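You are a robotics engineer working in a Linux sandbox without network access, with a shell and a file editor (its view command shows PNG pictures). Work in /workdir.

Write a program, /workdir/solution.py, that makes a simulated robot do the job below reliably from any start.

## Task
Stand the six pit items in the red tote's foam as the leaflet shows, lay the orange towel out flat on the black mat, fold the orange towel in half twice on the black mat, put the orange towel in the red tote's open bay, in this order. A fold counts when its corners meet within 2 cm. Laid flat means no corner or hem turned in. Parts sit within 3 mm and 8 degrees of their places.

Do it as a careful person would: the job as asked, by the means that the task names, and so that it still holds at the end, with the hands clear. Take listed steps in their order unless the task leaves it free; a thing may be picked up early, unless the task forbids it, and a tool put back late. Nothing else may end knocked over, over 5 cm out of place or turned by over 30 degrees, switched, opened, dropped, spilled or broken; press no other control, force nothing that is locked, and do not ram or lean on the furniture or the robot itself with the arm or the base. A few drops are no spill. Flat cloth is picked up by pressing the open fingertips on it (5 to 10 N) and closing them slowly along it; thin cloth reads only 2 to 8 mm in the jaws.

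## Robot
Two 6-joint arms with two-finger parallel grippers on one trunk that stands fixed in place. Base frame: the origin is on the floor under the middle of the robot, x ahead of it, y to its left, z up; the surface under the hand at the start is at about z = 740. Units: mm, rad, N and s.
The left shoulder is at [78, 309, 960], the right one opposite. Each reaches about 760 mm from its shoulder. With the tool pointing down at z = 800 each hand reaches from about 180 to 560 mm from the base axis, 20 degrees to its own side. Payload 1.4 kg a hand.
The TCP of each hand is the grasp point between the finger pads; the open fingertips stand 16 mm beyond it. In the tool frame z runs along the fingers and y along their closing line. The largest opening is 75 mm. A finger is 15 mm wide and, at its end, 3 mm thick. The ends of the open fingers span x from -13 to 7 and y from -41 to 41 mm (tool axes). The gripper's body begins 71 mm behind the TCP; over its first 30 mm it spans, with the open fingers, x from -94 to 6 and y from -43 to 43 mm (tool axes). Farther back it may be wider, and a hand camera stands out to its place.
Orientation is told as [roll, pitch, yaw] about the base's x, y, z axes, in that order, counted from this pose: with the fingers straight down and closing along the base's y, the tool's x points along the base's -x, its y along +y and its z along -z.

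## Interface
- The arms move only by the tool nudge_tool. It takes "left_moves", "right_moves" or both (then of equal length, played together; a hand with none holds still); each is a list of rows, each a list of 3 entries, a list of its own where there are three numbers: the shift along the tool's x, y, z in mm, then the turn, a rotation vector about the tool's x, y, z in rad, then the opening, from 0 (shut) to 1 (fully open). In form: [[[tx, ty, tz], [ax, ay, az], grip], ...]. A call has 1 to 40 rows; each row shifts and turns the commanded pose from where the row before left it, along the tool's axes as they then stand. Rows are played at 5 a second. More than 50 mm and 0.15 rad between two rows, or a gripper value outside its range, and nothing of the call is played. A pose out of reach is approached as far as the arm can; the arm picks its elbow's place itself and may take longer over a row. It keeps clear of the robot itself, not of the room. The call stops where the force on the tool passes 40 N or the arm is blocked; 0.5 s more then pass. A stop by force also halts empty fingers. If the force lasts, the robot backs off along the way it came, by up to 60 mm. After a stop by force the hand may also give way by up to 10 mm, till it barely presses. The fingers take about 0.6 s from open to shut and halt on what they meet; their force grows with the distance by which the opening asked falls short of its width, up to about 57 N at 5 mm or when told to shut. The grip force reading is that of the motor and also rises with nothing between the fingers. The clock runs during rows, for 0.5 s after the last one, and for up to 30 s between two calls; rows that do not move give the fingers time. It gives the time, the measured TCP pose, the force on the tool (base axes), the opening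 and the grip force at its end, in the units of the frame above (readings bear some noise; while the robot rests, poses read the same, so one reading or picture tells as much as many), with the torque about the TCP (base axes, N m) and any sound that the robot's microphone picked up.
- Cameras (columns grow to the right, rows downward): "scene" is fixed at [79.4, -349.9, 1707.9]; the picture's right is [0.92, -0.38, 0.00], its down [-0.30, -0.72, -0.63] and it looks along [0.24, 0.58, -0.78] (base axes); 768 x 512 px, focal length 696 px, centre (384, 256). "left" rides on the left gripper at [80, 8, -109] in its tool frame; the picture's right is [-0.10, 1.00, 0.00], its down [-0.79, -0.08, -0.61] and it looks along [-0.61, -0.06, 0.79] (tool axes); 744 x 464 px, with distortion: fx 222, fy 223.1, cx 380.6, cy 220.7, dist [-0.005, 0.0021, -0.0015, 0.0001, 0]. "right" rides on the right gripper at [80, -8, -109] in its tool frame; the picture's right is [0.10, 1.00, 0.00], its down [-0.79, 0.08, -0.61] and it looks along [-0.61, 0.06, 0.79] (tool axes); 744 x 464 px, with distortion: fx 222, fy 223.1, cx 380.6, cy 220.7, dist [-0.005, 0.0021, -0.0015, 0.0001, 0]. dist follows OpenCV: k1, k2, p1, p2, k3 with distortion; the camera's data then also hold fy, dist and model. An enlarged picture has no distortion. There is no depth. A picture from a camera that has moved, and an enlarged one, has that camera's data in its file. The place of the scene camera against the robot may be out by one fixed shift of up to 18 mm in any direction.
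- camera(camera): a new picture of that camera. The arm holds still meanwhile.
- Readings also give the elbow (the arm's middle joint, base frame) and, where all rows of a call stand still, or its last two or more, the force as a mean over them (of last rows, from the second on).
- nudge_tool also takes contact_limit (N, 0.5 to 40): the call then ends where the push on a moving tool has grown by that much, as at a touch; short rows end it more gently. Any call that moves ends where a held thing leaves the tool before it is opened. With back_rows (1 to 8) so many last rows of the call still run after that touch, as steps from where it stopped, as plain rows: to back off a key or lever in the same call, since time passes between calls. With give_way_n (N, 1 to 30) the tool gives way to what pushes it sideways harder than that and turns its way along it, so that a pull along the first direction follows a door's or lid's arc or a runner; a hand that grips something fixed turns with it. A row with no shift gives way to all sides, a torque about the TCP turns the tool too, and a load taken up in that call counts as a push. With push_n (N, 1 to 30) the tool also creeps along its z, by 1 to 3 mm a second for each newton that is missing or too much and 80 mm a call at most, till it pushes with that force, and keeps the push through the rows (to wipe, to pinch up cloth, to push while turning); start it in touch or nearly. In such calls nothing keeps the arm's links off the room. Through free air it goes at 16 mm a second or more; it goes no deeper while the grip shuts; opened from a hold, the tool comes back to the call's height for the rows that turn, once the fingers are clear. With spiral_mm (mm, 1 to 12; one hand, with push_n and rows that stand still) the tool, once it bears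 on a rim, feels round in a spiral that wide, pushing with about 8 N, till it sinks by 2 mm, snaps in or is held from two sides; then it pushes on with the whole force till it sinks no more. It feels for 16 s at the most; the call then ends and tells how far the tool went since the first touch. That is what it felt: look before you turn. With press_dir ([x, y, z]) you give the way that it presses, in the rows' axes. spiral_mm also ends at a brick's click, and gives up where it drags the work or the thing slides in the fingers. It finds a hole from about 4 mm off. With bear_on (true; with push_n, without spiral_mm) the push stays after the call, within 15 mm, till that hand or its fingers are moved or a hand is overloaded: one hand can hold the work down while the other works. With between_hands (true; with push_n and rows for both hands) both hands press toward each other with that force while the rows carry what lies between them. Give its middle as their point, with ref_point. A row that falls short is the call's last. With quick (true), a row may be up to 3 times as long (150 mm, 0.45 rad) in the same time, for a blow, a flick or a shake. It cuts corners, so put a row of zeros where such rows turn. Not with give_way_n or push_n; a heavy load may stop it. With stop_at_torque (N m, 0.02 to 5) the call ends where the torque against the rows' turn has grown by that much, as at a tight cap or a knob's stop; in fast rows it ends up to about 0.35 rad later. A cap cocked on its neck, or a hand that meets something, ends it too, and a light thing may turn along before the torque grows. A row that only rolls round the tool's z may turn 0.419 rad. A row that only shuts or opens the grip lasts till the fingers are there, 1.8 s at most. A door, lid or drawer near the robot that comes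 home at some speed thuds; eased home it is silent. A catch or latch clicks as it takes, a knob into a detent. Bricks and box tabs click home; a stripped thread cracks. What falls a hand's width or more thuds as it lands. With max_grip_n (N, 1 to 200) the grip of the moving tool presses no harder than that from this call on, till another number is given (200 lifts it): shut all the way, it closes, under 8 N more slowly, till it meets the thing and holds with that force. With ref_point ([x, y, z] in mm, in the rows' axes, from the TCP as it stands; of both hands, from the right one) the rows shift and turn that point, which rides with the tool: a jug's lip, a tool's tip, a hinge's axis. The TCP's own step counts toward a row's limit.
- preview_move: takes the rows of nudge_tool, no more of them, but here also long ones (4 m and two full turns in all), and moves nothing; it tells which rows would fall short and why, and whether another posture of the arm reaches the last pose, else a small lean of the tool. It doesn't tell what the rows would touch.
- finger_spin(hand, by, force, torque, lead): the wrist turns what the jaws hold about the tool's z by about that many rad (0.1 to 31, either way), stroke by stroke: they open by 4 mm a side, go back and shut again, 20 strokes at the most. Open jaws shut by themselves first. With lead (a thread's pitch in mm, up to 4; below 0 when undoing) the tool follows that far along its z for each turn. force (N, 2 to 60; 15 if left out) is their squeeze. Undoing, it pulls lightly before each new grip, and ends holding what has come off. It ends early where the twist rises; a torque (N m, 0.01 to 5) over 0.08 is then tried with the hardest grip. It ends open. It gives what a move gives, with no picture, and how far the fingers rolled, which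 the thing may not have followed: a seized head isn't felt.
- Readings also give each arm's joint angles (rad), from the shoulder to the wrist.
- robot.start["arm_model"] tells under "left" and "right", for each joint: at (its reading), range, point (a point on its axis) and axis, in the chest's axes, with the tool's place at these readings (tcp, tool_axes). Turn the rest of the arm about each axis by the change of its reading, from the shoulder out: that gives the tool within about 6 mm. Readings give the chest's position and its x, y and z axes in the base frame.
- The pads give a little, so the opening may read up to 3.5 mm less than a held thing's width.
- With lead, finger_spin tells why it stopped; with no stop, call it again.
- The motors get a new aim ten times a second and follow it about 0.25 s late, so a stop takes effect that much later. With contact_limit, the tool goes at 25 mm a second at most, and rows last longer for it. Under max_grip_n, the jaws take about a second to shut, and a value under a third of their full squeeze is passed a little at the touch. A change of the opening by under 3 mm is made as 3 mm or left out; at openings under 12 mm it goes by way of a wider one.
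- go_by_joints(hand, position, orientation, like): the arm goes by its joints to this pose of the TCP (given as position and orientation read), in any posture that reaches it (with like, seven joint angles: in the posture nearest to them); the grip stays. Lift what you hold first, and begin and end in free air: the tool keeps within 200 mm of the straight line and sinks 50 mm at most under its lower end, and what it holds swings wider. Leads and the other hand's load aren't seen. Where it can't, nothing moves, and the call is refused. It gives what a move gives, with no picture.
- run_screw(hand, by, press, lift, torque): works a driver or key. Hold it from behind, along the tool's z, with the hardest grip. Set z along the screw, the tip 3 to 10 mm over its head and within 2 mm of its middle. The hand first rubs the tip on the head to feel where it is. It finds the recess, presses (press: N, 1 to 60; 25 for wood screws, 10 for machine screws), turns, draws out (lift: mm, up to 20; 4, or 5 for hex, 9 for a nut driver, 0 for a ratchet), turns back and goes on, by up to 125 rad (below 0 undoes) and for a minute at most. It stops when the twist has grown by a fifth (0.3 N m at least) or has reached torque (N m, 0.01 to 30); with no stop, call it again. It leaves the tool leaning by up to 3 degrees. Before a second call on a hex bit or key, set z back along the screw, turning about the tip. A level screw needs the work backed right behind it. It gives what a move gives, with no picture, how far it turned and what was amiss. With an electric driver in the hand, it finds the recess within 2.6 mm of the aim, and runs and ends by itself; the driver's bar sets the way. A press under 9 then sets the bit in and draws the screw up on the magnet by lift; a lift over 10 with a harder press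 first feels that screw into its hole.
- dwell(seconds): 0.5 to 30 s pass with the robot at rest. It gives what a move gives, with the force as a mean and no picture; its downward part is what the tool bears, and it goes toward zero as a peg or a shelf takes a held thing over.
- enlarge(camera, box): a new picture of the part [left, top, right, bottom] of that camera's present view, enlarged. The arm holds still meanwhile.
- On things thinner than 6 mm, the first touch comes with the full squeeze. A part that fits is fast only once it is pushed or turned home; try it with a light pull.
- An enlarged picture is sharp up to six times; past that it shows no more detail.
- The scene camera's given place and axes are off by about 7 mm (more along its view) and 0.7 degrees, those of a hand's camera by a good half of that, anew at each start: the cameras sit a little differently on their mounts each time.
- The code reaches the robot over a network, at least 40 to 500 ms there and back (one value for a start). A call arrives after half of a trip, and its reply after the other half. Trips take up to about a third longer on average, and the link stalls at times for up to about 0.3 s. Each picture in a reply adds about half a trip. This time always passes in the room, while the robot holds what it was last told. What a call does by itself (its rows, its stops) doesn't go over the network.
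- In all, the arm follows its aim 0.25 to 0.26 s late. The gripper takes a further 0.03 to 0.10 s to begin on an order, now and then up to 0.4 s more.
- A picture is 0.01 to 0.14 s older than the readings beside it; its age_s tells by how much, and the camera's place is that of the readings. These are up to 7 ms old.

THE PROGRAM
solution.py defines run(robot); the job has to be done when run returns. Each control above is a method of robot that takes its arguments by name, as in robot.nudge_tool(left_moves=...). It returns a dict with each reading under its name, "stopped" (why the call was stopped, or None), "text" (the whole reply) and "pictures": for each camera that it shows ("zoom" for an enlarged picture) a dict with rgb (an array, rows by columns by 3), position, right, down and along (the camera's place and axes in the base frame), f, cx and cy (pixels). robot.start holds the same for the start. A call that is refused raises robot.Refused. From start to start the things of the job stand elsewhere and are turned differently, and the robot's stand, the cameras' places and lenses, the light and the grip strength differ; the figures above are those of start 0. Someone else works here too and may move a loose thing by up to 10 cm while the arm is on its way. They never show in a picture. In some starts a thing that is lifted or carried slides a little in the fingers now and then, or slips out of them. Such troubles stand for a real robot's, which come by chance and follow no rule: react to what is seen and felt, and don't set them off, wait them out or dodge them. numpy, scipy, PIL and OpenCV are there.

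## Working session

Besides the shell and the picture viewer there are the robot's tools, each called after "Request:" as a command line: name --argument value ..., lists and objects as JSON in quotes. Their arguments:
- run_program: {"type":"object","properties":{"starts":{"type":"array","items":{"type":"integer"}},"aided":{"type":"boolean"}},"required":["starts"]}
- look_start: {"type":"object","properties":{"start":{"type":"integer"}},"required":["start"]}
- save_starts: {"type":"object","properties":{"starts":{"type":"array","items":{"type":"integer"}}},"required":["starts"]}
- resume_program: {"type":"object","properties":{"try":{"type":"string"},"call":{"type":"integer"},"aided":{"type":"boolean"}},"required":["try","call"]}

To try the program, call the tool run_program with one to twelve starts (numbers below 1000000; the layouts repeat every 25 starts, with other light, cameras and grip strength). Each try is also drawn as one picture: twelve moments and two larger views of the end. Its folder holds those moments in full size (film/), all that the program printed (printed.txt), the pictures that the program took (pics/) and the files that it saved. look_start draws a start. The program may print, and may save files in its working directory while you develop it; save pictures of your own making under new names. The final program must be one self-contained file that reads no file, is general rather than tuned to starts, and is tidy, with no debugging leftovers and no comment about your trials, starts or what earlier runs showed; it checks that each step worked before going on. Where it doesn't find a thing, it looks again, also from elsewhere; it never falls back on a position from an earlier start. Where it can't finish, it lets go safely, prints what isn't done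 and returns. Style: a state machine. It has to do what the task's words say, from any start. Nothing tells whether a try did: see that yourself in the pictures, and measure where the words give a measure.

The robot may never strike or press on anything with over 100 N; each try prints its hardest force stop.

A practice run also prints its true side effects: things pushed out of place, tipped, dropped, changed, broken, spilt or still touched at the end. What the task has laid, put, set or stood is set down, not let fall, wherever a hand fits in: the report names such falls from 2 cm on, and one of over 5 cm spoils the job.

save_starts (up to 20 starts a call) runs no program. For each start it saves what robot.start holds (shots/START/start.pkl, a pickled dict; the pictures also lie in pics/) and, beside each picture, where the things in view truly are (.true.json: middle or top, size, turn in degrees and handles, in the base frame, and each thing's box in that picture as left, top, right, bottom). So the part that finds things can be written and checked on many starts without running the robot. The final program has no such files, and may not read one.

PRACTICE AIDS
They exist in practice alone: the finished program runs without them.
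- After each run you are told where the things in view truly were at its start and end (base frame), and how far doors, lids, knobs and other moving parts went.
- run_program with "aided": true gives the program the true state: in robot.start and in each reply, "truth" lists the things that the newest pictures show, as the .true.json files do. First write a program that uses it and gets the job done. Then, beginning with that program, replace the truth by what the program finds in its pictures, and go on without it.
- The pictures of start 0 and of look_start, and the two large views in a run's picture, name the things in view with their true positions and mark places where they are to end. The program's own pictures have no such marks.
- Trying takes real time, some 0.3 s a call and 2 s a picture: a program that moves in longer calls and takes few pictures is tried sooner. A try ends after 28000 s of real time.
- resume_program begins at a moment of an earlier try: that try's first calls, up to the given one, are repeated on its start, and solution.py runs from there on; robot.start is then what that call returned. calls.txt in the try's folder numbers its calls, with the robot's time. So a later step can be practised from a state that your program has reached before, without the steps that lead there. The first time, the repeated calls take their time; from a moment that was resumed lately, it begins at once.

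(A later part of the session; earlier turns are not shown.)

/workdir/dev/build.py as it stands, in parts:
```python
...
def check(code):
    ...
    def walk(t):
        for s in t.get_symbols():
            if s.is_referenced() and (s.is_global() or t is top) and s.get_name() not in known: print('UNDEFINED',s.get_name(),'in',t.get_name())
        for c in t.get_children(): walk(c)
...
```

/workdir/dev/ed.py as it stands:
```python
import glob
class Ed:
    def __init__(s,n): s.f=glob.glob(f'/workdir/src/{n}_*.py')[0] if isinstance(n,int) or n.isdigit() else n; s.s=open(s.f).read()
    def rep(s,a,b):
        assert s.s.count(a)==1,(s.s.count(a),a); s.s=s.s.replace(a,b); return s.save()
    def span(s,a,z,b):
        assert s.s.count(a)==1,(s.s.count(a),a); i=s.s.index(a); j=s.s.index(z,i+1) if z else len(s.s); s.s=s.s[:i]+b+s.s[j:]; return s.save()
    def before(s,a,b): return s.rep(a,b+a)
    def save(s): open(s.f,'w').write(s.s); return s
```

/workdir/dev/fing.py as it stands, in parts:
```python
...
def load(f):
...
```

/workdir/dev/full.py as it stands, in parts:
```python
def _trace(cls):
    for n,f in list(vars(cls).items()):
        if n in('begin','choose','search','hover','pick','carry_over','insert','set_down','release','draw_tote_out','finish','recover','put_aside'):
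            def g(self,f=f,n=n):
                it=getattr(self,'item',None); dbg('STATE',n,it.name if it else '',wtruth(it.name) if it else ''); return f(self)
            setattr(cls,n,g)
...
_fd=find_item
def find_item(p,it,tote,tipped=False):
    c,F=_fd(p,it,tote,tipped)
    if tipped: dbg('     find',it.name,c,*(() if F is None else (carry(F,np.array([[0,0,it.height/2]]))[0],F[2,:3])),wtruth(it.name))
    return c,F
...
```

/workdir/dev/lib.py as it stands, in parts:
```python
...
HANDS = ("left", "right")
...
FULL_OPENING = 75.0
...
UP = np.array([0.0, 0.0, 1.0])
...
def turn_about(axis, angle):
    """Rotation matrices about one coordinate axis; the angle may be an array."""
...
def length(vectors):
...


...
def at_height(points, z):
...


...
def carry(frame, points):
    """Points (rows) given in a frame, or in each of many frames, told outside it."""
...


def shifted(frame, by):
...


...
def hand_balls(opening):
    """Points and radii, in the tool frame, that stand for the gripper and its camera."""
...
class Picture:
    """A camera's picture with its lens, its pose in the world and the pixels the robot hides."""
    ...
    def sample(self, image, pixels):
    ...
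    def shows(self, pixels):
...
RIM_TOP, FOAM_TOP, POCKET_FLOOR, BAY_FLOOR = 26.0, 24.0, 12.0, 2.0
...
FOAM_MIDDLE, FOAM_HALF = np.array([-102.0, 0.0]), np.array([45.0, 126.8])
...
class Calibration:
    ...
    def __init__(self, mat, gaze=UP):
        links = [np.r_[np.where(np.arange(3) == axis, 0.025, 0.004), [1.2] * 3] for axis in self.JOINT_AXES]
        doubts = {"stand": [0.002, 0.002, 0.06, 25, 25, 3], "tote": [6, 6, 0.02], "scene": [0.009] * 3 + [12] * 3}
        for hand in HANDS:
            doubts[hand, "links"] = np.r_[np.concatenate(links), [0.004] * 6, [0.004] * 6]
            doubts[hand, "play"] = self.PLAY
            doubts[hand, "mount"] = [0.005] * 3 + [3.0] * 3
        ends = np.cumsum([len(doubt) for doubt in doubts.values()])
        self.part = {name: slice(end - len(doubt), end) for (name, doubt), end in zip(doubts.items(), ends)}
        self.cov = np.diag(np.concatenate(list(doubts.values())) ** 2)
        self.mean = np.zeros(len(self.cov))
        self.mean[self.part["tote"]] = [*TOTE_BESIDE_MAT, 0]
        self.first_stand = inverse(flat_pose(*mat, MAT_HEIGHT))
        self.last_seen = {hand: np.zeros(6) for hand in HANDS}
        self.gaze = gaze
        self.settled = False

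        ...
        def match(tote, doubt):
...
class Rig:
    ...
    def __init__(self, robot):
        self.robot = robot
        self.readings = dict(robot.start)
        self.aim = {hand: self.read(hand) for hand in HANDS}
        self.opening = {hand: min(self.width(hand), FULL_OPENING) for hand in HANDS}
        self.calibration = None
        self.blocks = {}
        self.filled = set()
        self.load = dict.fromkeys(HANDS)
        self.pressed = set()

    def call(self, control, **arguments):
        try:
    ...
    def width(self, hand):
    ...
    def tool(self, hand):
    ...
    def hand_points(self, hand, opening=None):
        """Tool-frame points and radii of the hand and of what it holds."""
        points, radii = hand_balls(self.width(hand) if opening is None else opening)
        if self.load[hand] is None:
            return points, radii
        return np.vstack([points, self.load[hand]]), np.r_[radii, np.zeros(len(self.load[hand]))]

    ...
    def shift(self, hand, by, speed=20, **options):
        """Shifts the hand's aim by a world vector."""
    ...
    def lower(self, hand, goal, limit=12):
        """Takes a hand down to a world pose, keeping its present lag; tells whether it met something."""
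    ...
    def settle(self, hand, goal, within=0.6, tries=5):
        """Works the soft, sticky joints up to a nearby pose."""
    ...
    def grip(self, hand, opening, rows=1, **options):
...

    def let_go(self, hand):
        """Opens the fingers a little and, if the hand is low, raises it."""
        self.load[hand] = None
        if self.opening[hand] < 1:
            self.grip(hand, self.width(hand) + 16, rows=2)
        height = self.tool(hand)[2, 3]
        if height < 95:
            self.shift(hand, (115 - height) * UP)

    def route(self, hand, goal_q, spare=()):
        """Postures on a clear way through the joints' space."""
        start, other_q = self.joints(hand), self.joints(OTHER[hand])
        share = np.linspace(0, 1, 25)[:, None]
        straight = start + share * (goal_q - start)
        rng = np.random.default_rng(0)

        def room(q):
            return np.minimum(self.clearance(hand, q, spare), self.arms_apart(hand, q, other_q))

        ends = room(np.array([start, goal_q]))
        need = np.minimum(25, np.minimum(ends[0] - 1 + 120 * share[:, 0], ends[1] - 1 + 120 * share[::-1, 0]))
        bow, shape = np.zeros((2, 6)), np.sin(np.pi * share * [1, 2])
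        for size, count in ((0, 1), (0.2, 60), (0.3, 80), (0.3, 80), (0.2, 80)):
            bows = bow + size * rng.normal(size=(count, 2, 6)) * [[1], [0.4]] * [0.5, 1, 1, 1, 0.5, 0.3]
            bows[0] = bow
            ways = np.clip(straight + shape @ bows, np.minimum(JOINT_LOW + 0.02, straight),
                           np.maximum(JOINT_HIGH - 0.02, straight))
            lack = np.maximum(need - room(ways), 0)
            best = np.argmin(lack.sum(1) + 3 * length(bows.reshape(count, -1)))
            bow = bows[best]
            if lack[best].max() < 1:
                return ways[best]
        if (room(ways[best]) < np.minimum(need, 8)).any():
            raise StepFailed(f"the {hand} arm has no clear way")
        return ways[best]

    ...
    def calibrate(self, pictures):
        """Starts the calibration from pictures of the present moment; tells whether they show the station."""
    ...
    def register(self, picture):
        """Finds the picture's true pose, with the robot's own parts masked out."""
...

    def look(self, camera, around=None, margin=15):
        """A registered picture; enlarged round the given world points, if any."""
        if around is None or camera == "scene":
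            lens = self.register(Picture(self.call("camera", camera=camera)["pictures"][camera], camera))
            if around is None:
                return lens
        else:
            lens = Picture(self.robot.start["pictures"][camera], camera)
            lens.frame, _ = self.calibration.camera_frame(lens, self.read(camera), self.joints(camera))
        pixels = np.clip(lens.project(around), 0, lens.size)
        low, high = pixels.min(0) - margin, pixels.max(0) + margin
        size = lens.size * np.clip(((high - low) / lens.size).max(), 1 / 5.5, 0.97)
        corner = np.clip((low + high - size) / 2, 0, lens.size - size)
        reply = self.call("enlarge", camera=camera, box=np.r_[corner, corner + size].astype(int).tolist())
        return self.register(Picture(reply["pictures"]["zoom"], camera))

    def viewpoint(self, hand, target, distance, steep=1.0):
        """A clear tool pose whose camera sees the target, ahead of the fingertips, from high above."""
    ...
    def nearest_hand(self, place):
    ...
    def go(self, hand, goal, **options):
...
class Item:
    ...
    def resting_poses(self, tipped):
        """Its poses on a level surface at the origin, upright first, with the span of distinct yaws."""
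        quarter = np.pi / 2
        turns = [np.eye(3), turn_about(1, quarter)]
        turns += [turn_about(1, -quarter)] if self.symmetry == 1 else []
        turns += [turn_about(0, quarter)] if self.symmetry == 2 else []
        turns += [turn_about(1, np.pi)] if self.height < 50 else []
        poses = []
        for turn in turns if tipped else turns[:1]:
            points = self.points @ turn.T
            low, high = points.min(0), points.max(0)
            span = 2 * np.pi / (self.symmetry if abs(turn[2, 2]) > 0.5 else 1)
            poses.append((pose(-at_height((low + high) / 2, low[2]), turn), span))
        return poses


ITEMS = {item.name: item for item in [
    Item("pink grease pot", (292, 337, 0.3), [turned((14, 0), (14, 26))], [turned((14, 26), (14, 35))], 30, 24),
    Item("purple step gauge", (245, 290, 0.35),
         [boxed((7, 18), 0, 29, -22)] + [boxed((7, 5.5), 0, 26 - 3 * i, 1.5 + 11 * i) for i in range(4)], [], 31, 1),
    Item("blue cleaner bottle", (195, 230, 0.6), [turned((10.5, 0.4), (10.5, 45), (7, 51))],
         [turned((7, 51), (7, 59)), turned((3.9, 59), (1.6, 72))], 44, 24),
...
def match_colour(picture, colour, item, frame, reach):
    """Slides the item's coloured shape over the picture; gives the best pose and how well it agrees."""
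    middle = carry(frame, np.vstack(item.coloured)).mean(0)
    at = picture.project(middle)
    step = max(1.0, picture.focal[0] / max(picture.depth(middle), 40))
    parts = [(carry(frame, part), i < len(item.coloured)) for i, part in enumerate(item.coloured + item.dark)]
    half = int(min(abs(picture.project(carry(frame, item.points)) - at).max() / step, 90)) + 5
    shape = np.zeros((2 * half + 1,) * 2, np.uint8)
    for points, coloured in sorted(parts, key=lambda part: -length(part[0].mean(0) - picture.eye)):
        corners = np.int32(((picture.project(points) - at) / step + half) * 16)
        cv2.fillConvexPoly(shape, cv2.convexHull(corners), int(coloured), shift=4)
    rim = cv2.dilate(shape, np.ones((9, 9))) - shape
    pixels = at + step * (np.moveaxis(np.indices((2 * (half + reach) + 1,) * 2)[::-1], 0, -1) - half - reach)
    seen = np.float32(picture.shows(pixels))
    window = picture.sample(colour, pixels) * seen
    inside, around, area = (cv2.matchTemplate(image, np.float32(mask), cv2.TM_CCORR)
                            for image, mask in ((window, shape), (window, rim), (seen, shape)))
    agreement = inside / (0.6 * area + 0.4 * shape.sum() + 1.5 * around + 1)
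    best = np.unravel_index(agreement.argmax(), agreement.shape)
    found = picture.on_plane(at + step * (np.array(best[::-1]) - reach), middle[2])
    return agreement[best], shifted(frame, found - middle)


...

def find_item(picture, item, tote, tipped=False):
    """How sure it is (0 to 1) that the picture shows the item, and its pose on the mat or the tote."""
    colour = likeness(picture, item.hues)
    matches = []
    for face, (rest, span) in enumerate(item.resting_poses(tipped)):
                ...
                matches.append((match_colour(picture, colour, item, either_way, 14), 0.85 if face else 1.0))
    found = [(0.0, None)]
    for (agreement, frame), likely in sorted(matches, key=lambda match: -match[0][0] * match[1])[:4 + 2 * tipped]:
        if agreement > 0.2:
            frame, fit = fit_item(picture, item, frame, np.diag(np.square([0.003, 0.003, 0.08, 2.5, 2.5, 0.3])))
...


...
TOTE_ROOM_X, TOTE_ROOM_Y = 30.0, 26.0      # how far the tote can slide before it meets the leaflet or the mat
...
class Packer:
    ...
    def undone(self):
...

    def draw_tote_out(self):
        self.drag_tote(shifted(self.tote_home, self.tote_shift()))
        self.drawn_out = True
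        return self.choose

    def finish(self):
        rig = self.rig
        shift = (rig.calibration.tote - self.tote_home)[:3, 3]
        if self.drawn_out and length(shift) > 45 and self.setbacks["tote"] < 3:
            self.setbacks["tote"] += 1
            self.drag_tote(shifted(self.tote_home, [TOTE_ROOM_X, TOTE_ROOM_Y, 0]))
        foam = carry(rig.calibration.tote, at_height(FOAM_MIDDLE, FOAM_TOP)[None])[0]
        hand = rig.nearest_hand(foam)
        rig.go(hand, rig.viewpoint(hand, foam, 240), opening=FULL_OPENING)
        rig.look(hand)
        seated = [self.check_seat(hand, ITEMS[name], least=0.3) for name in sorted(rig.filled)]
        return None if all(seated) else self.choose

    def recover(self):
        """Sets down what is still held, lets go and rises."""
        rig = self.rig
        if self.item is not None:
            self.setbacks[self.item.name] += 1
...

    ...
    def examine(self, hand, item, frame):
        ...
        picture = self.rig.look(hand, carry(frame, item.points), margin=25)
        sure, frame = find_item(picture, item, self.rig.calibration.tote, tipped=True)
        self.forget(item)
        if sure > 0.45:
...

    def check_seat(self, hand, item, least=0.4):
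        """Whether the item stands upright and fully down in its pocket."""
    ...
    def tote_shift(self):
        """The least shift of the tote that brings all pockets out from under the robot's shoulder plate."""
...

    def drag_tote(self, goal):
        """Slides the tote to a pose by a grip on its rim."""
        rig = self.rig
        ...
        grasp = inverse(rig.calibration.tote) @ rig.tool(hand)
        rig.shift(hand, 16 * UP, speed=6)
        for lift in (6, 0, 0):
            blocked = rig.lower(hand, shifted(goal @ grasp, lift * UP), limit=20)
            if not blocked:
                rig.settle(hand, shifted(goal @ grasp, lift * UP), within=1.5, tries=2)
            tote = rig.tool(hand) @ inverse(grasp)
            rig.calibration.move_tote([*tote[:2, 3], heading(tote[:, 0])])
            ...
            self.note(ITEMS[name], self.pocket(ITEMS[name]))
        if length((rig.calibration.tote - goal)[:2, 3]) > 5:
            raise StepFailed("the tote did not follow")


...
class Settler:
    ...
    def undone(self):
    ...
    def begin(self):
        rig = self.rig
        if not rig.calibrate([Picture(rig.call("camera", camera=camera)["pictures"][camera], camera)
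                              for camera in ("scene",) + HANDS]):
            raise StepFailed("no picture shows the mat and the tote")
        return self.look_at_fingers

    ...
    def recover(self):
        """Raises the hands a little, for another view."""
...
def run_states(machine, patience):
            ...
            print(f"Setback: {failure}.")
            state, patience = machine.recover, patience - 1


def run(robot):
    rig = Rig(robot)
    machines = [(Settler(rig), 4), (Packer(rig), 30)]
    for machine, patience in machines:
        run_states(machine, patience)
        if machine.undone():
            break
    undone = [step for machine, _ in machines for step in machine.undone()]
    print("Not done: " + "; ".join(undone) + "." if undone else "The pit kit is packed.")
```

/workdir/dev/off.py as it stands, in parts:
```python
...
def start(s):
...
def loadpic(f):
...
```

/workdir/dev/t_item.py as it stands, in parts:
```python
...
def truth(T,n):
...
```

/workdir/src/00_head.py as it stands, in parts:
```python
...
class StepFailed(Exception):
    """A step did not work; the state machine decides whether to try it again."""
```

View /tmp/a.png

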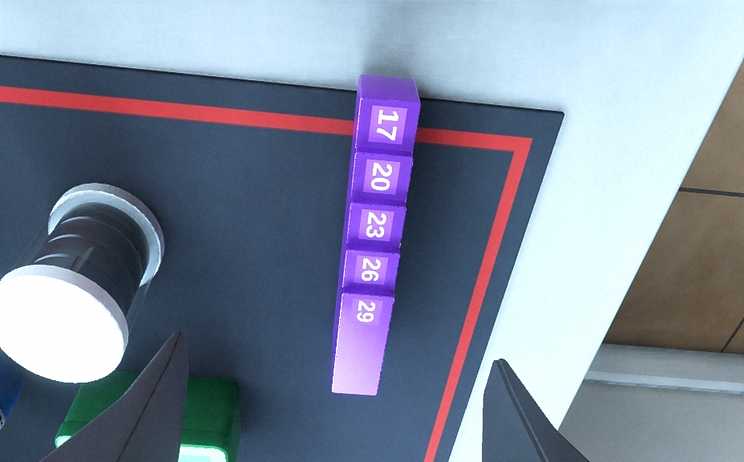

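```bash
cd /workdir/dev && cat > /tmp/e.py <<'E'
from ed import Ed
e=Ed(35)
e.rep('''    seen = np.float32(picture.shows(pixels))
    window = picture.sample(colour, pixels) * seen
''','''    window = picture.sample(colour, pixels)
    glare = (picture.sample(picture.rgb, pixels).max(-1) > 240) & (window < 0.5)
    seen = np.float32(picture.shows(pixels) & ~glare)
    window *= seen
''')
e.rep('''def find_item(picture, item, tote, tipped=False):''','''def find_item(picture, item, tote, tipped=False, expected=None):''')
e.rep('''    found = [(0.0, None)]
    for (agreement, frame), likely in sorted(matches, key=lambda match: -match[0][0] * match[1])[:4 + 2 * tipped]:
''','''    matches = sorted(matches, key=lambda match: -match[0][0] * match[1])[:4 + 2 * tipped]
    if expected is not None:
        matches.append(((match_colour(picture, colour, item, expected, 3)[0], expected), 1.0))
    found = [(0.0, None)]
    for (agreement, frame), likely in matches:
''')
e.rep("turns += [turn_about(1, np.pi)] if self.height < 50 else []","turns += [turn_about(1, np.pi)] if self.height < 50 and self.symmetry > 1 else []")
e=Ed(40)
e.rep('''        sure, frame = find_item(picture, item, self.rig.calibration.tote, tipped=True)
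        self.forget''','''        sure, frame = find_item(picture, item, self.rig.calibration.tote, tipped=True, expected=frame)
        self.forget''')
e.rep('''        if length((rig.calibration.tote - goal)[:2, 3]) > 5:''','''        if length((rig.calibration.tote - goal)[:2, 3]) > 9:''')
e.rep('''        for hand in HANDS:
            if rig.load[hand] is not None and rig.width(hand) > 5 and self.transfer.into_pocket:
                return self.put_aside
            if rig.load[hand] is not None and rig.width(hand) > 5:
                rig.shift(hand, -rig.tool(hand)[2, 3] * UP, speed=5, contact_limit=7)
            rig.let_go(hand)
''','''        for hand in HANDS:
            if rig.holds(hand) and self.transfer.into_pocket:
                return self.put_aside
            rig.let_go(hand)
''')
e=Ed(30)
e.rep('''        """Tool-frame points and radii of the hand and of what it holds."""
        points, radii = hand_balls(self.width(hand) if opening is None else opening)
        if self.load[hand] is None:''','''        """Tool-frame points and radii of the hand as it is, with its load, or of the bare hand at an opening."""
        points, radii = hand_balls(self.width(hand) if opening is None else opening)
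        if self.load[hand] is None or opening is not None:''')
e.span('    def let_go(self, hand):','    def route(','''    def holds(self, hand):
        return self.load[hand] is not None and self.width(hand) > 1.2

    def let_go(self, hand):
        """Sets down what the hand holds, opens the fingers a little and, if the hand is low, raises it."""
        if self.holds(hand):
            self.shift(hand, -self.tool(hand)[2, 3] * UP, speed=5, contact_limit=7)
        self.load[hand] = None
        if self.opening[hand] < 1:
            self.grip(hand, self.width(hand) + 16, rows=2)
        height = self.tool(hand)[2, 3]
        if height < 95:
            self.shift(hand, (115 - height) * UP)

''')
e=Ed('/workdir/dev/full.py')
e.rep("def find_item(p,it,tote,tipped=False):\n    c,F=_fd(p,it,tote,tipped)","def find_item(p,it,tote,tipped=False,expected=None):\n    c,F=_fd(p,it,tote,tipped,expected)")
E
python3 /tmp/e.py 2>&1 || (cp /tmp/e.py ./e_.py && python3 e_.py); cd .. && python3 dev/build.py dev/full.py; cd dev; cat > t1.py <<'E'
from off import *
from t_item import *
p=loadpic('/workdir/runs/012_start6/p013_right.pkl')
n='purple step gauge'; it=ITEMS[n]
print(find_item(p,it,p.d['tote'],True)); print(truth(p.d['truth'],n))
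E
python3 t1.py
```

```text
Traceback (most recent call last):
  File "/tmp/e.py", line 1, in <module>
    from ed import Ed
ModuleNotFoundError: No module named 'ed'
UNDEFINED self in top
(np.float64(0.8892388892374143), array([[  -0.99999081,    0.00424894,   -0.00057218, -119.15823869],
       [  -0.00424927,   -0.99999081,    0.00057635, -194.86115063],
       [  -0.00056973,    0.00057878,    0.99999967,   -0.13619454],
       [   0.        ,    0.        ,    0.        ,    1.        ]]))
[[  -1.           -0.            0.         -118.08683246]
 [   0.           -1.            0.         -194.45436483]
 [   0.            0.            1.            0.        ]
 [   0.            0.            0.            1.        ]]
```

```bash
cd /workdir/dev && cat > e_.py <<'E'
from ed import Ed
e=Ed(90)
e.rep('''            state, patience = machine.recover, patience - 1
''','''            state, patience = machine.recover, patience - 1


def free_hands(rig):
    for hand in HANDS if rig.calibration is not None else ():
        try:
            rig.let_go(hand)
        except StepFailed as failure:
            print(f"Setback: {failure}.")
''')
e.rep('''        if machine.undone():
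            break
''','''        if machine.undone():
            free_hands(rig)
            break
''')
Ed('/workdir/dev/build.py').rep("and s.get_name() not in known:","and s.get_name() not in known|{'self'}:")
E
python3 e_.py; cd .. && python3 dev/build.py dev/full.py
```

```text
(no output)
```

Request:
run_program --starts '[4,6]' --aided true

```text
start 4: the program ran to its end; ended at 231 s after 179 calls; force stops 0; side effects: none; picture: runs/013_start4/film.png
truly, at the start (base frame, mm): yellow oil bottle middle [398.0, 262.0, 781.0], turned 93.0 degrees; blue cleaner bottle middle [275.0, 307.0, 778.0], turned -126.0 degrees; clear wheel tube middle [500.0, 234.0, 766.0], turned -123.0 degrees; green battery tin middle [432.0, 339.0, 759.0], turned 46.0 degrees; purple step gauge middle [295.0, 365.0, 756.0], turned 3.0 degrees; pink grease pot middle [347.0, 231.0, 759.0], turned -23.0 degrees; orange towel middle [374.0, 511.0, 767.0], its own corners [[292.0, 547.0, 745.0], [392.0, 441.0, 745.0], [311.0, 493.0, 765.0], [467.0, 610.0, 750.0]], 22% lying open; black mat top [385.0, 410.0, 742.0], turned -90.0 degrees; red tote's open bay top [422.0, 20.0, 744.0], turned -90.0 degrees; red tote middle [375.0, 20.0, 754.0], turned -90.0 degrees; black motor box middle [290.0, -220.0, 758.0], turned 7.0 degrees; shipping label middle [458.0, -255.0, 815.0], turned -90.0 degrees; yellow wheel box middle [298.0, -295.0, 755.0], turned -4.0 degrees; label feeder middle [496.0, -255.0, 777.0], turned -90.0 degrees; pit kit leaflet middle [677.0, 166.0, 873.0], turned -87.0 degrees
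truly, at the end (base frame, mm): yellow oil bottle middle [260.0, 113.0, 793.0], turned 77.0 degrees; blue cleaner bottle middle [260.0, 62.0, 790.0], turned -174.0 degrees; clear wheel tube middle [261.0, 8.0, 778.0], turned -167.0 degrees; green battery tin middle [261.0, -58.0, 771.0], turned -90.0 degrees; purple step gauge middle [303.0, 55.0, 768.0], turned -90.0 degrees; pink grease pot middle [303.0, -39.0, 771.0], turned -114.0 degrees; orange towel middle [374.0, 511.0, 767.0], its own corners [[292.0, 547.0, 745.0], [392.0, 441.0, 745.0], [311.0, 493.0, 765.0], [467.0, 610.0, 750.0]], 22% lying open; black mat top [385.0, 410.0, 742.0], turned -90.0 degrees; red tote's open bay top [428.0, 22.0, 744.0], turned -90.0 degrees; red tote middle [381.0, 21.0, 754.0], turned -90.0 degrees; black motor box middle [290.0, -220.0, 758.0], turned 7.0 degrees; white shell box middle [345.0, -380.0, 774.0], turned 0.0 degrees; yellow wheel box middle [298.0, -295.0, 755.0], turned -4.0 degrees; shipping label middle [458.0, -255.0, 815.0], turned -90.0 degrees; brown carton left bottom flap middle [295.0, -525.0, 748.0], turned to 0.0 degrees (shut 90.0, open 0.0); brown carton front bottom flap middle [291.0, -560.0, 742.0], turned to 0.0 degrees (shut 90.0, open 0.0)
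truly, parts that move: brown carton left bottom flap turns from 90 (shut) to 0 (open) degrees: 0 at the start, 0 to 0 on the way, 0 at the end; brown carton front bottom flap turns from 90 (shut) to 0 (open) degrees: 0 at the start, 0 to 0 on the way, 0 at the end; brown carton left wall turns from 90 (shut) to 0 (open) degrees: 2 at the start, 2 to 2 on the way, 2 at the end
The pit kit is packed.
real 364 s

start 6: the program ran to its end; ended at 425 s after 308 calls; force stops 0; side effects: none; picture: runs/013_start6/film.png
truly, at the start (base frame, mm): yellow oil bottle middle [468.0, -137.0, 781.0], turned 44.0 degrees; blue cleaner bottle middle [479.0, -77.0, 778.0], turned -105.0 degrees; clear wheel tube middle [402.0, -82.0, 766.0], turned -17.0 degrees; green battery tin middle [443.0, -27.0, 759.0], turned -45.0 degrees; purple step gauge middle [341.0, -36.0, 756.0], turned 45.0 degrees; pink grease pot middle [556.0, -104.0, 759.0], turned -19.0 degrees; orange towel middle [626.0, 98.0, 767.0], its own corners [[593.0, 181.0, 745.0], [589.0, 35.0, 745.0], [568.0, 129.0, 765.0], [761.0, 102.0, 750.0]], 22% lying open; black mat top [562.0, 18.0, 742.0], turned -135.0 degrees; red tote's open bay top [312.0, -284.0, 744.0], turned -135.0 degrees; red tote middle [279.0, -251.0, 754.0], turned -135.0 degrees; pit kit leaflet middle [575.0, -389.0, 873.0], turned -131.0 degrees; shipping label middle [144.0, -504.0, 815.0], turned -135.0 degrees
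truly, at the end (base frame, mm): yellow oil bottle middle [272.0, -122.0, 793.0], turned 73.0 degrees; blue cleaner bottle middle [239.0, -157.0, 790.0], turned -89.0 degrees; clear wheel tube middle [201.0, -196.0, 778.0], turned -2.0 degrees; green battery tin middle [156.0, -244.0, 771.0], turned -133.0 degrees; purple step gauge middle [265.0, -192.0, 768.0], turned -133.0 degrees; pink grease pot middle [199.0, -260.0, 771.0], turned 88.0 degrees; orange towel middle [626.0, 98.0, 767.0], its own corners [[593.0, 181.0, 745.0], [589.0, 35.0, 745.0], [568.0, 129.0, 765.0], [761.0, 102.0, 750.0]], 22% lying open; black mat top [562.0, 18.0, 742.0], turned -135.0 degrees; red tote's open bay top [331.0, -302.0, 744.0], turned -133.0 degrees; red tote middle [297.0, -270.0, 754.0], turned -133.0 degrees; black motor box middle [50.0, -361.0, 758.0], turned -38.0 degrees; shipping label middle [144.0, -504.0, 815.0], turned -135.0 degrees; pit kit leaflet middle [575.0, -389.0, 873.0], turned -131.0 degrees; label feeder middle [171.0, -531.0, 777.0], turned -135.0 degrees
Setback: the tote did not follow.
The pit kit is packed.
real 656 s
```

```bash
cd /workdir && grep -n -B32 -A22 "Setback" runs/013_start6/log.txt | grep -v "camera camera" | cut -c1-170; grep -o "tote \[.*\|STATE insert.*(" runs/013_start4/log.txt | awk '{print $1,$2,$3,$4}' | uniq | tail -32 | tr '\n' ';'
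```

```text
493-     fix right 33 0.79 d [-0.  0.  0.] [-0.1 -0.1 -0.1] sd [0.5 0.5 0.4] tote [  20.75 -310.67   -0.  ]
494-     check_seat clear wheel tube 51 0.82 [1.81 0.03 0.02] [-0.18 -0.42 -0.63] mid [ -99.44 -323.02   35.37] tilt 1.81 (array([ -99. , -323.9,   37. ]), 42.0, 1)
495-STATE choose clear wheel tube (array([ -99. , -323.9,   37. ]), 42.0, 1)
496-STATE finish clear wheel tube (array([ -99. , -323.9,   37. ]), 42.0, 1)
497-  [278] nudge_tool rx14 p[438.0, -109.9, 816.0] F[-3.1, -1.4, -0.9] w25.2 g0.1  t=394.5 real=3.1  
499-     fix right 104 0.83 d [0.  0.  0.1] [-0.4  0.4  0.9] sd [0.5 0.6 0.6] tote [  20.79 -310.86   -0.  ]
500-  [280] nudge_tool rx3 p[440.6, -111.0, 800.9] F[-0.4, 0.1, 0.8] w25.2 g0.1  t=396.0 real=1.4  
501-  [281] nudge_tool rx2 p[435.5, -115.2, 792.8] F[-0.9, 1.2, 0.7] w25.2 g0.1  t=397.0 real=1.1  
502-  [282] nudge_tool rx6 p[435.7, -114.8, 767.5] F[-4.2, -1.4, 0.3] w25.2 g0.0 contact_limit=12 t=398.9 real=1.9  
503-  [283] nudge_tool rx2 p[437.9, -113.8, 768.6] F[0.4, -0.3, 0.5] w25.2 g0.1  t=399.9 real=1.4  
504-  [284] nudge_tool rx3 p[438.2, -113.3, 767.9] F[-1.2, -0.6, 1.1] w2.9 g31.0 max_grip_n=35 t=402.2 real=3.2  
505-  [285] nudge_tool rx3 p[437.3, -114.2, 768.8] F[-0.5, 0.1, -5.2] w2.9 g31.3  t=403.5 real=1.8  
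506-  [286] nudge_tool rx11 p[409.0, -145.2, 781.7] F[3.2, 2.7, -0.3] w2.9 g31.9 contact_limit=20 t=406.9 real=5.5  
507-  [287] nudge_tool rx3 p[408.0, -145.9, 781.3] F[4.3, 2.5, 1.5] w2.9 g32.2  t=408.1 real=1.9  
508-  [288] nudge_tool rx3 p[407.8, -146.2, 780.6] F[3.8, 3.8, 3.2] w2.9 g32.1  t=409.4 real=1.9  
510-     fix right 84 0.89 d [ 0.4 -0.  -0.2] [0.9 0.6 0.2] sd [0.6 0.5 0.7] tote [  20.03 -353.13   -0.02]
511-  [290] nudge_tool rx3 p[406.6, -147.1, 780.3] F[3.8, 5.0, 4.3] w3.1 g32.9 contact_limit=20 t=410.9 real=1.9  
512-  [291] nudge_tool rx3 p[405.9, -147.8, 780.0] F[6.0, 5.6, 4.9] w3.1 g33.0  t=412.1 real=2.0  
513-  [292] nudge_tool rx2 p[405.6, -148.0, 779.6] F[5.8, 4.7, 8.3] w3.1 g33.3  t=413.2 real=1.7  
515-     fix right 80 0.86 d [ 0.3 -0.1 -0.2] [0.9 0.6 0.1] sd [0.6 0.6 0.7] tote [  19.96 -354.81   -0.02]
516-  [294] nudge_tool rx3 p[401.2, -152.4, 779.8] F[7.4, 5.3, 4.5] w3.4 g34.6 contact_limit=20 t=414.8 real=2.9  
517-  [295] nudge_tool rx2 p[374.7, -166.4, 777.8] F[2.7, 2.1, 7.2] w2.9 g32.9  t=415.8 real=2.0  
518-  [296] nudge_tool rx4 p[375.9, -164.4, 777.6] F[1.2, 0.0, 8.2] w2.9 g32.1  t=417.3 real=2.9  
520-     fix right 82 0.99 d [-0.3  0.   0. ] [-0.5 -0.7  0.2] sd [0.6 0.3 0.6] tote [  15.79 -388.94    0.04]
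521-  [298] nudge_tool rx2 p[371.2, -169.0, 770.7] F[-1.2, -1.1, 1.8] w19.2 g0.2  t=418.8 real=1.4  
522-  [299] nudge_tool rx5 p[366.5, -169.1, 843.1] F[0.3, -0.7, -1.7] w19.2 g0.0  t=420.4 real=2.0  
524-     fix right 127 1.00 d [ 0.  0. -0.] [ 0.1 -0.   0.1] sd [0.6 0.3 0.4] tote [  15.4  -391.93    0.03]
525:Setback: the tote did not follow.
526-STATE recover clear wheel tube (array([-103.9, -406.6,   36. ]), 43.0, 0)
527-STATE choose clear wheel tube (array([-103.9, -406.6,   36. ]), 43.0, 0)
528-STATE finish clear wheel tube (array([-103.9, -406.6,   36. ]), 43.0, 0)
529-  [301] nudge_tool rx10 p[266.5, -176.6, 877.2] F[1.8, 1.1, -1.3] w74.9 g0.0  t=423.5 real=2.8  
531-     fix right 118 0.94 d [ 0.1 -0.2  0. ] [ 0.2  0.5 -0.5] sd [0.7 0.6 0.3] tote [  15.45 -392.1     0.03]
532-  [303] enlarge camera=right box=[344, 122, 479, 207] t=None real=1.6  ['5.46 times; it has an f, cx and cy of its own']
533-     fix right 22 1.00 d [-0.  0.  0.] [-0.  0. -0.] sd [0.7 0.6 0.4] tote [  15.45 -392.1     0.03]
534-     check_seat blue cleaner bottle 57 0.92 [-0.28  0.1   0.01] [0.02 0.52 0.85] mid [-105.73 -353.2    48.85] tilt 0.3 (array([-104.7, -352.1,   48. ]), -44.0, 0)
535-  [304] enlarge camera=right box=[317, 60, 468, 154] t=None real=1.9  ['4.93 times; it has an f, cx and cy of its own']
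536-     fix right 21 1.00 d [ 0. -0. -0.] [-0.   0.  -0.1] sd [0.7 0.6 0.4] tote [  15.45 -392.1     0.03]
537-     check_seat clear wheel tube 48 1.0 [-0.17 -0.14 -0.31] [-0.13  0.15  0.74] mid [-104.27 -407.55   36.74] tilt 0.22 (array([-103.9, -406.6,   36. ]), 43.0, 0)
538-  [305] enlarge camera=right box=[256, 0, 462, 128] t=None real=1.9  ['3.61 times; it has an f, cx and cy of its own']
539-     fix right 24 0.75 d [ 0. -0. -0.] [-0.1  0.1 -0.1] sd [0.7 0.6 0.4] tote [  15.45 -392.1     0.03]
540-     check_seat green battery tin 19 0.37 [ 0.06 -0.02  0.16] [ 0.07  0.83 -0.89] mid [-102.08 -472.83   28.11] tilt 0.06 (array([-101.8, -472.3,   29. ]), -88.0, 0)
541-  [306] enlarge camera=right box=[250, 27, 403, 122] t=None real=1.9  ['4.86 times; it has an f, cx and cy of its own']
542-     fix right 0 0.00 d [0. 0. 0.] [0. 0. 0.] sd [0.7 0.6 0.5] tote [  15.45 -392.1     0.03]
543-     check_seat pink grease pot 65 0.89 [0.75 0.25 0.08] [-0.53  0.92  1.93] mid [ -61.24 -453.5    31.43] tilt 0.79 (array([ -60.1, -453.3,   29. ]), 133.0, 0)
544-  [307] enlarge camera=right box=[268, 108, 469, 233] t=None real=1.6  ['3.70 times; it has an f, cx and cy of its own']
545-     fix right 36 1.00 d [ 0. -0. -0.] [-0.  0. -0.] sd [0.7 0.7 0.4] tote [  15.46 -392.1     0.03]
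546-     check_seat purple step gauge 67 0.87 [-0.38  1.09 -0.24] [-0.09 -0.   -0.12] mid [ -63.65 -359.46   26.38] tilt 1.16 (array([ -61.5, -358.5,   26. ]), -88.0, 0)
547-  [308] enlarge camera=right box=[358, 165, 498, 253] t=None real=1.5  ['5.26 times; it has an f, cx and cy of its own']
STATE insert blue cleaner;tote [ -4.32 -389.62;tote [ -4.33 -389.62;tote [ -3.55 -389.48;tote [ -3.58 -389.47;tote [ -3.6 -389.47;tote [ -3.93 -389.51;tote [ -3.96 -389.43;STATE insert yellow oil;tote [ -4.02 -389.44;tote [ -4.05 -389.41;tote [ -3.98 -389.44;tote [ -4.02 -389.36;tote [ -4.07 -389.38;tote [ -4.18 -389.45;tote [ -4.2 -389.45;STATE insert green battery;tote [ -4.18 -389.44;tote [ -4.2 -389.44;tote [ -3.63 -388.9;tote [ -3.64 -388.86;tote [ -3.69 -388.76;tote [ -3.8 -389.04;tote [ -3.82 -388.96;STATE insert clear wheel;tote [ -3.81 -388.96;tote [ -3.81 -388.97;tote [ -3.74 -389.2;tote [ -3.63 -389.6;tote [ -3.64 -389.58;tote [ -3.65 -389.56;tote [ -3.66 -389.56;
```

```bash
cd /workdir/dev && cat > e_.py <<'E'
from ed import Ed
e=Ed(40)
e.span('    def draw_tote_out(self):','    def recover(self):','''    def draw_tote_out(self):
        self.drag_tote(shifted(self.tote_home, self.tote_shift()), lift=6)
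        self.drawn_out = True
        return self.choose

    def finish(self):
        rig = self.rig
        foam = carry(rig.calibration.tote, at_height(FOAM_MIDDLE, FOAM_TOP)[None])[0]
        hand = rig.nearest_hand(foam)
        rig.go(hand, rig.viewpoint(hand, foam, 240), opening=FULL_OPENING)
        rig.look(hand)
        seated = [self.check_seat(hand, ITEMS[name], least=0.3) for name in sorted(rig.filled)]
        return self.slide_tote_back if all(seated) else self.choose

    def slide_tote_back(self):
        shift = (self.rig.calibration.tote - self.tote_home)[:3, 3]
        if self.drawn_out and length(shift) > 45 and self.setbacks["tote"] < 3:
            self.setbacks["tote"] += 1
            self.drag_tote(shifted(self.tote_home, [TOTE_ROOM_X, TOTE_ROOM_Y / 2, 0]), lift=0)
        return None

''')
e.rep('''    def drag_tote(self, goal):
        """Slides the tote to a pose by a grip on its rim."""''','''    def drag_tote(self, goal, lift):
        """Slides the tote to a pose by a grip on its rim, which is lifted a little to get it onto the mat."""''')
e.rep('''        rig.shift(hand, 16 * UP, speed=6)
        for lift in (6, 0, 0):
            blocked = rig.lower(hand, shifted(goal @ grasp, lift * UP), limit=20)
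            if not blocked:
                rig.settle(hand, shifted(goal @ grasp, lift * UP), within=1.5, tries=2)
''','''        rig.shift(hand, 2.7 * lift * UP, speed=6)
        for height in (lift, 0):
            blocked = rig.lower(hand, shifted(goal @ grasp, height * UP), limit=20)
            if not blocked:
                rig.settle(hand, shifted(goal @ grasp, height * UP), within=2.5, tries=1)
''')
e=Ed(30)
e.rep("        self.pressed = set()\n","        self.pressed = set()\n        self.lenses = {}\n")
e.rep('''            lens = self.register(Picture(self.call("camera", camera=camera)["pictures"][camera], camera))
''','''            lens = self.register(self.snapshot(camera))
''')
e.rep('''Picture(self.robot.start["pictures"][camera], camera)''','''Picture(self.lenses[camera], camera)''')
e.before('    def look(self, camera','''    def snapshot(self, camera):
        self.lenses[camera] = self.call("camera", camera=camera)["pictures"][camera]
        return Picture(self.lenses[camera], camera)

''')
Ed(90).span('        if not rig.calibrate([Picture','            raise StepFailed("no picture','''        if not rig.calibrate([rig.snapshot(camera) for camera in ("scene",) + HANDS]):
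''')
Ed('/workdir/dev/full.py').rep("'finish',","'finish','slide_tote_back',")
E
python3 e_.py; cd .. && python3 dev/build.py dev/full.py
```

```text
(no output)
```

Request:
run_program --starts '[2,12,13,20]' --aided true

```text
start 2: the program ran to its end; ended at 447 s after 234 calls; force stops 0; side effects: none; picture: runs/014_start2/film.png
truly, at the start (base frame, mm): yellow oil bottle middle [331.0, 49.0, 781.0], turned -98.0 degrees; blue cleaner bottle middle [533.0, 77.0, 778.0], turned 140.0 degrees; clear wheel tube middle [435.0, 94.0, 766.0], turned -50.0 degrees; green battery tin middle [536.0, 157.0, 759.0], turned -40.0 degrees; purple step gauge middle [372.0, 60.0, 756.0], turned -88.0 degrees; pink grease pot middle [284.0, -58.0, 759.0], turned 54.0 degrees; orange towel middle [460.0, 268.0, 768.0], its own corners [[373.0, 310.0, 745.0], [477.0, 198.0, 745.0], [396.0, 250.0, 769.0], [551.0, 367.0, 746.0]], 22% lying open; black mat top [435.0, 160.0, 742.0], turned -90.0 degrees; red tote's open bay top [471.0, -230.0, 744.0], turned -90.0 degrees; red tote middle [425.0, -230.0, 754.0], turned -90.0 degrees
truly, at the end (base frame, mm): yellow oil bottle middle [303.0, -137.0, 793.0], turned -127.0 degrees; blue cleaner bottle middle [303.0, -187.0, 790.0], turned 108.0 degrees; clear wheel tube middle [302.0, -241.0, 778.0], turned -66.0 degrees; green battery tin middle [303.0, -307.0, 771.0], turned 90.0 degrees; purple step gauge middle [345.0, -194.0, 768.0], turned -90.0 degrees; pink grease pot middle [344.0, -288.0, 771.0], turned 54.0 degrees; orange towel middle [460.0, 268.0, 768.0], its own corners [[373.0, 310.0, 745.0], [477.0, 198.0, 745.0], [396.0, 250.0, 769.0], [551.0, 367.0, 746.0]], 22%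 lying open; black mat top [435.0, 160.0, 742.0], turned -90.0 degrees; red tote's open bay top [469.0, -229.0, 744.0], turned -90.0 degrees; red tote middle [423.0, -229.0, 754.0], turned -90.0 degrees; black motor box middle [340.0, -470.0, 758.0], turned 7.0 degrees; shipping label middle [508.0, -505.0, 815.0], turned -90.0 degrees; yellow wheel box middle [348.0, -545.0, 755.0], turned -4.0 degrees; label feeder middle [546.0, -505.0, 777.0], turned -90.0 degrees; pit kit leaflet middle [797.0, -78.0, 873.0], turned -89.0 degrees
The pit kit is packed.
real 592 s

start 12: the program ran to its end; ended at 412 s after 239 calls; force stops 0; side effects: none; picture: runs/014_start12/film.png
truly, at the start (base frame, mm): yellow oil bottle middle [522.0, 83.0, 781.0], turned -64.0 degrees; blue cleaner bottle middle [415.0, 115.0, 778.0], turned -91.0 degrees; clear wheel tube middle [547.0, 0.0, 766.0], turned -122.0 degrees; green battery tin middle [401.0, 41.0, 759.0], turned 177.0 degrees; purple step gauge middle [373.0, -43.0, 757.0], turned 172.0 degrees; pink grease pot middle [657.0, 134.0, 759.0], turned -145.0 degrees; orange towel middle [544.0, 270.0, 767.0], its own corners [[461.0, 312.0, 745.0], [560.0, 198.0, 745.0], [480.0, 254.0, 768.0], [639.0, 365.0, 753.0]], 22% lying open; black mat top [535.0, 160.0, 742.0], turned -90.0 degrees; red tote's open bay top [571.0, -230.0, 744.0], turned -90.0 degrees; red tote middle [525.0, -230.0, 754.0], turned -90.0 degrees
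truly, at the end (base frame, mm): yellow oil bottle middle [396.0, -129.0, 793.0], turned -94.0 degrees; blue cleaner bottle middle [397.0, -180.0, 790.0], turned -17.0 degrees; clear wheel tube middle [397.0, -233.0, 778.0], turned -166.0 degrees; green battery tin middle [397.0, -299.0, 771.0], turned 90.0 degrees; purple step gauge middle [439.0, -185.0, 768.0], turned -90.0 degrees; pink grease pot middle [440.0, -281.0, 771.0], turned -172.0 degrees; orange towel middle [544.0, 270.0, 767.0], its own corners [[461.0, 312.0, 745.0], [560.0, 198.0, 745.0], [480.0, 254.0, 768.0], [639.0, 365.0, 753.0]], 22% lying open; black mat top [535.0, 160.0, 742.0], turned -90.0 degrees; red tote's open bay top [563.0, -219.0, 744.0], turned -89.0 degrees; red tote middle [517.0, -220.0, 754.0], turned -89.0 degrees; black motor box middle [440.0, -470.0, 758.0], turned 7.0 degrees; shipping label middle [608.0, -505.0, 815.0], turned -90.0 degrees; yellow wheel box middle [448.0, -545.0, 755.0], turned -4.0 degrees; label feeder middle [646.0, -505.0, 777.0], turned -90.0 degrees; white shell box middle [495.0, -630.0, 774.0], turned 0.0 degrees; pit kit leaflet middle [876.0, -86.0, 873.0], turned -89.0 degrees
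The pit kit is packed.
real 591 s

start 13: the program ran to its end; ended at 390 s after 285 calls; force stops 0; side effects: none; picture: runs/014_start13/film.png
truly, at the start (base frame, mm): yellow oil bottle middle [401.0, -118.0, 781.0], turned -67.0 degrees; blue cleaner bottle middle [475.0, -156.0, 778.0], turned -69.0 degrees; clear wheel tube middle [430.0, -252.0, 766.0], turned -56.0 degrees; green battery tin middle [634.0, -163.0, 759.0], turned -132.0 degrees; purple step gauge middle [498.0, -80.0, 756.0], turned 131.0 degrees; pink grease pot middle [486.0, -276.0, 759.0], turned 135.0 degrees; orange towel middle [626.0, -44.0, 767.0], its own corners [[593.0, 39.0, 745.0], [589.0, -106.0, 745.0], [568.0, -13.0, 765.0], [761.0, -40.0, 750.0]], 22% lying open; black mat top [562.0, -124.0, 742.0], turned -135.0 degrees; red tote's open bay top [312.0, -425.0, 744.0], turned -135.0 degrees; red tote middle [279.0, -392.0, 754.0], turned -135.0 degrees; black motor box middle [49.0, -502.0, 758.0], turned -38.0 degrees; shipping label middle [144.0, -646.0, 815.0], turned -135.0 degrees
truly, at the end (base frame, mm): yellow oil bottle middle [287.0, -256.0, 793.0], turned -82.0 degrees; blue cleaner bottle middle [252.0, -291.0, 790.0], turned -69.0 degrees; clear wheel tube middle [213.0, -328.0, 778.0], turned -101.0 degrees; green battery tin middle [166.0, -375.0, 771.0], turned -136.0 degrees; purple step gauge middle [277.0, -326.0, 768.0], turned -136.0 degrees; pink grease pot middle [209.0, -393.0, 771.0], turned 162.0 degrees; orange towel middle [626.0, -44.0, 767.0], its own corners [[593.0, 39.0, 745.0], [589.0, -106.0, 745.0], [568.0, -13.0, 765.0], [761.0, -40.0, 750.0]], 22% lying open; black mat top [562.0, -124.0,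 742.0], turned -135.0 degrees; red tote's open bay top [338.0, -440.0, 744.0], turned -136.0 degrees; red tote middle [305.0, -406.0, 754.0], turned -136.0 degrees; pit kit leaflet middle [585.0, -607.0, 873.0], turned -132.0 degrees; black motor box middle [49.0, -502.0, 758.0], turned -38.0 degrees; shipping label middle [144.0, -646.0, 815.0], turned -135.0 degrees; label feeder middle [170.0, -672.0, 777.0], turned -135.0 degrees
The pit kit is packed.
real 576 s

start 20: the program ran to its end; ended at 432 s after 263 calls; force stops 0; side effects: none; picture: runs/014_start20/film.png
truly, at the start (base frame, mm): yellow oil bottle middle [543.0, -394.0, 781.0], turned -125.0 degrees; blue cleaner bottle middle [449.0, -311.0, 778.0], turned -6.0 degrees; clear wheel tube middle [299.0, -308.0, 766.0], turned 149.0 degrees; green battery tin middle [365.0, -380.0, 759.0], turned -121.0 degrees; purple step gauge middle [352.0, -235.0, 756.0], turned -132.0 degrees; pink grease pot middle [437.0, -438.0, 759.0], turned 127.0 degrees; orange towel middle [524.0, -179.0, 767.0], its own corners [[483.0, -95.0, 745.0], [493.0, -245.0, 745.0], [463.0, -153.0, 766.0], [659.0, -166.0, 754.0]], 22% lying open; black mat top [491.0, -265.0, 742.0], turned -135.0 degrees; red tote's open bay top [242.0, -567.0, 744.0], turned -135.0 degrees; red tote middle [209.0, -534.0, 754.0], turned -135.0 degrees; pit kit leaflet middle [559.0, -622.0, 873.0], turned -144.0 degrees; second window handle middle [617.0, 202.0, 1277.0], turned to 0.0 degrees (shut 0.0, open 90.0)
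truly, at the end (base frame, mm): yellow oil bottle middle [227.0, -387.0, 793.0], turned 144.0 degrees; blue cleaner bottle middle [192.0, -422.0, 790.0], turned 9.0 degrees; clear wheel tube middle [153.0, -459.0, 778.0], turned 58.0 degrees; green battery tin middle [107.0, -507.0, 771.0], turned 44.0 degrees; purple step gauge middle [331.0, -243.0, 749.0], turned -129.0 degrees; pink grease pot middle [149.0, -523.0, 771.0], turned 78.0 degrees; orange towel middle [524.0, -179.0, 767.0], its own corners [[483.0, -95.0, 745.0], [493.0, -245.0, 745.0], [463.0, -153.0, 766.0], [659.0, -166.0, 754.0]], 22% lying open; black mat top [491.0, -265.0, 742.0], turned -135.0 degrees; red tote's open bay top [280.0, -570.0, 744.0], turned -135.0 degrees; red tote middle [247.0, -537.0, 754.0], turned -135.0 degrees; black motor box middle [-21.0, -643.0, 758.0], turned -38.0 degrees; shipping label middle [73.0, -787.0, 815.0], turned -135.0 degrees; label feeder middle [100.0, -814.0, 777.0], turned -135.0 degrees; yellow wheel box middle [-68.0, -702.0, 755.0], turned -49.0 degrees; pit kit leaflet middle [559.0, -622.0, 873.0], turned -144.0 degrees; white shell box middle [-95.0, -796.0, 774.0], turned -45.0 degrees
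truly, parts that move: second window handle turns from 0 (shut) to 90 (open) degrees: 0 at the start, 0 to 0 on the way, 0 at the end
Setback: the right arm fell short (stopped in row 6 (right hand): the held thing left the tool; the commanded pose is now the measured one).
Setback: no grasp takes the purple step gauge to its pocket.
Setback: no grasp takes the purple step gauge to its pocket.
Setback: no grasp takes the purple step gauge to its pocket.
Setback: no grasp takes the purple step gauge to its pocket.
Setback: no grasp takes the purple step gauge to its pocket.
Setback: no grasp takes the purple step gauge to its pocket.
Setback: no grasp takes the purple step gauge to its pocket.
Setback: no grasp takes the purple step gauge to its pocket.
Setback: no grasp takes the purple step gauge to its pocket.
Setback: no grasp takes the purple step gauge to its pocket.
Setback: no grasp takes the purple step gauge to its pocket.
Setback: the right arm fell short (stopped in row 8 (right hand): the held thing left the tool; the commanded pose is now the measured one).
Setback: the clear wheel tube is not seated.
Setback: the clear wheel tube is nowhere to be seen.
Setback: the clear wheel tube is nowhere to be seen.
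Not done: stand the purple step gauge in the foam; stand the clear wheel tube in the foam.
real 668 s
```

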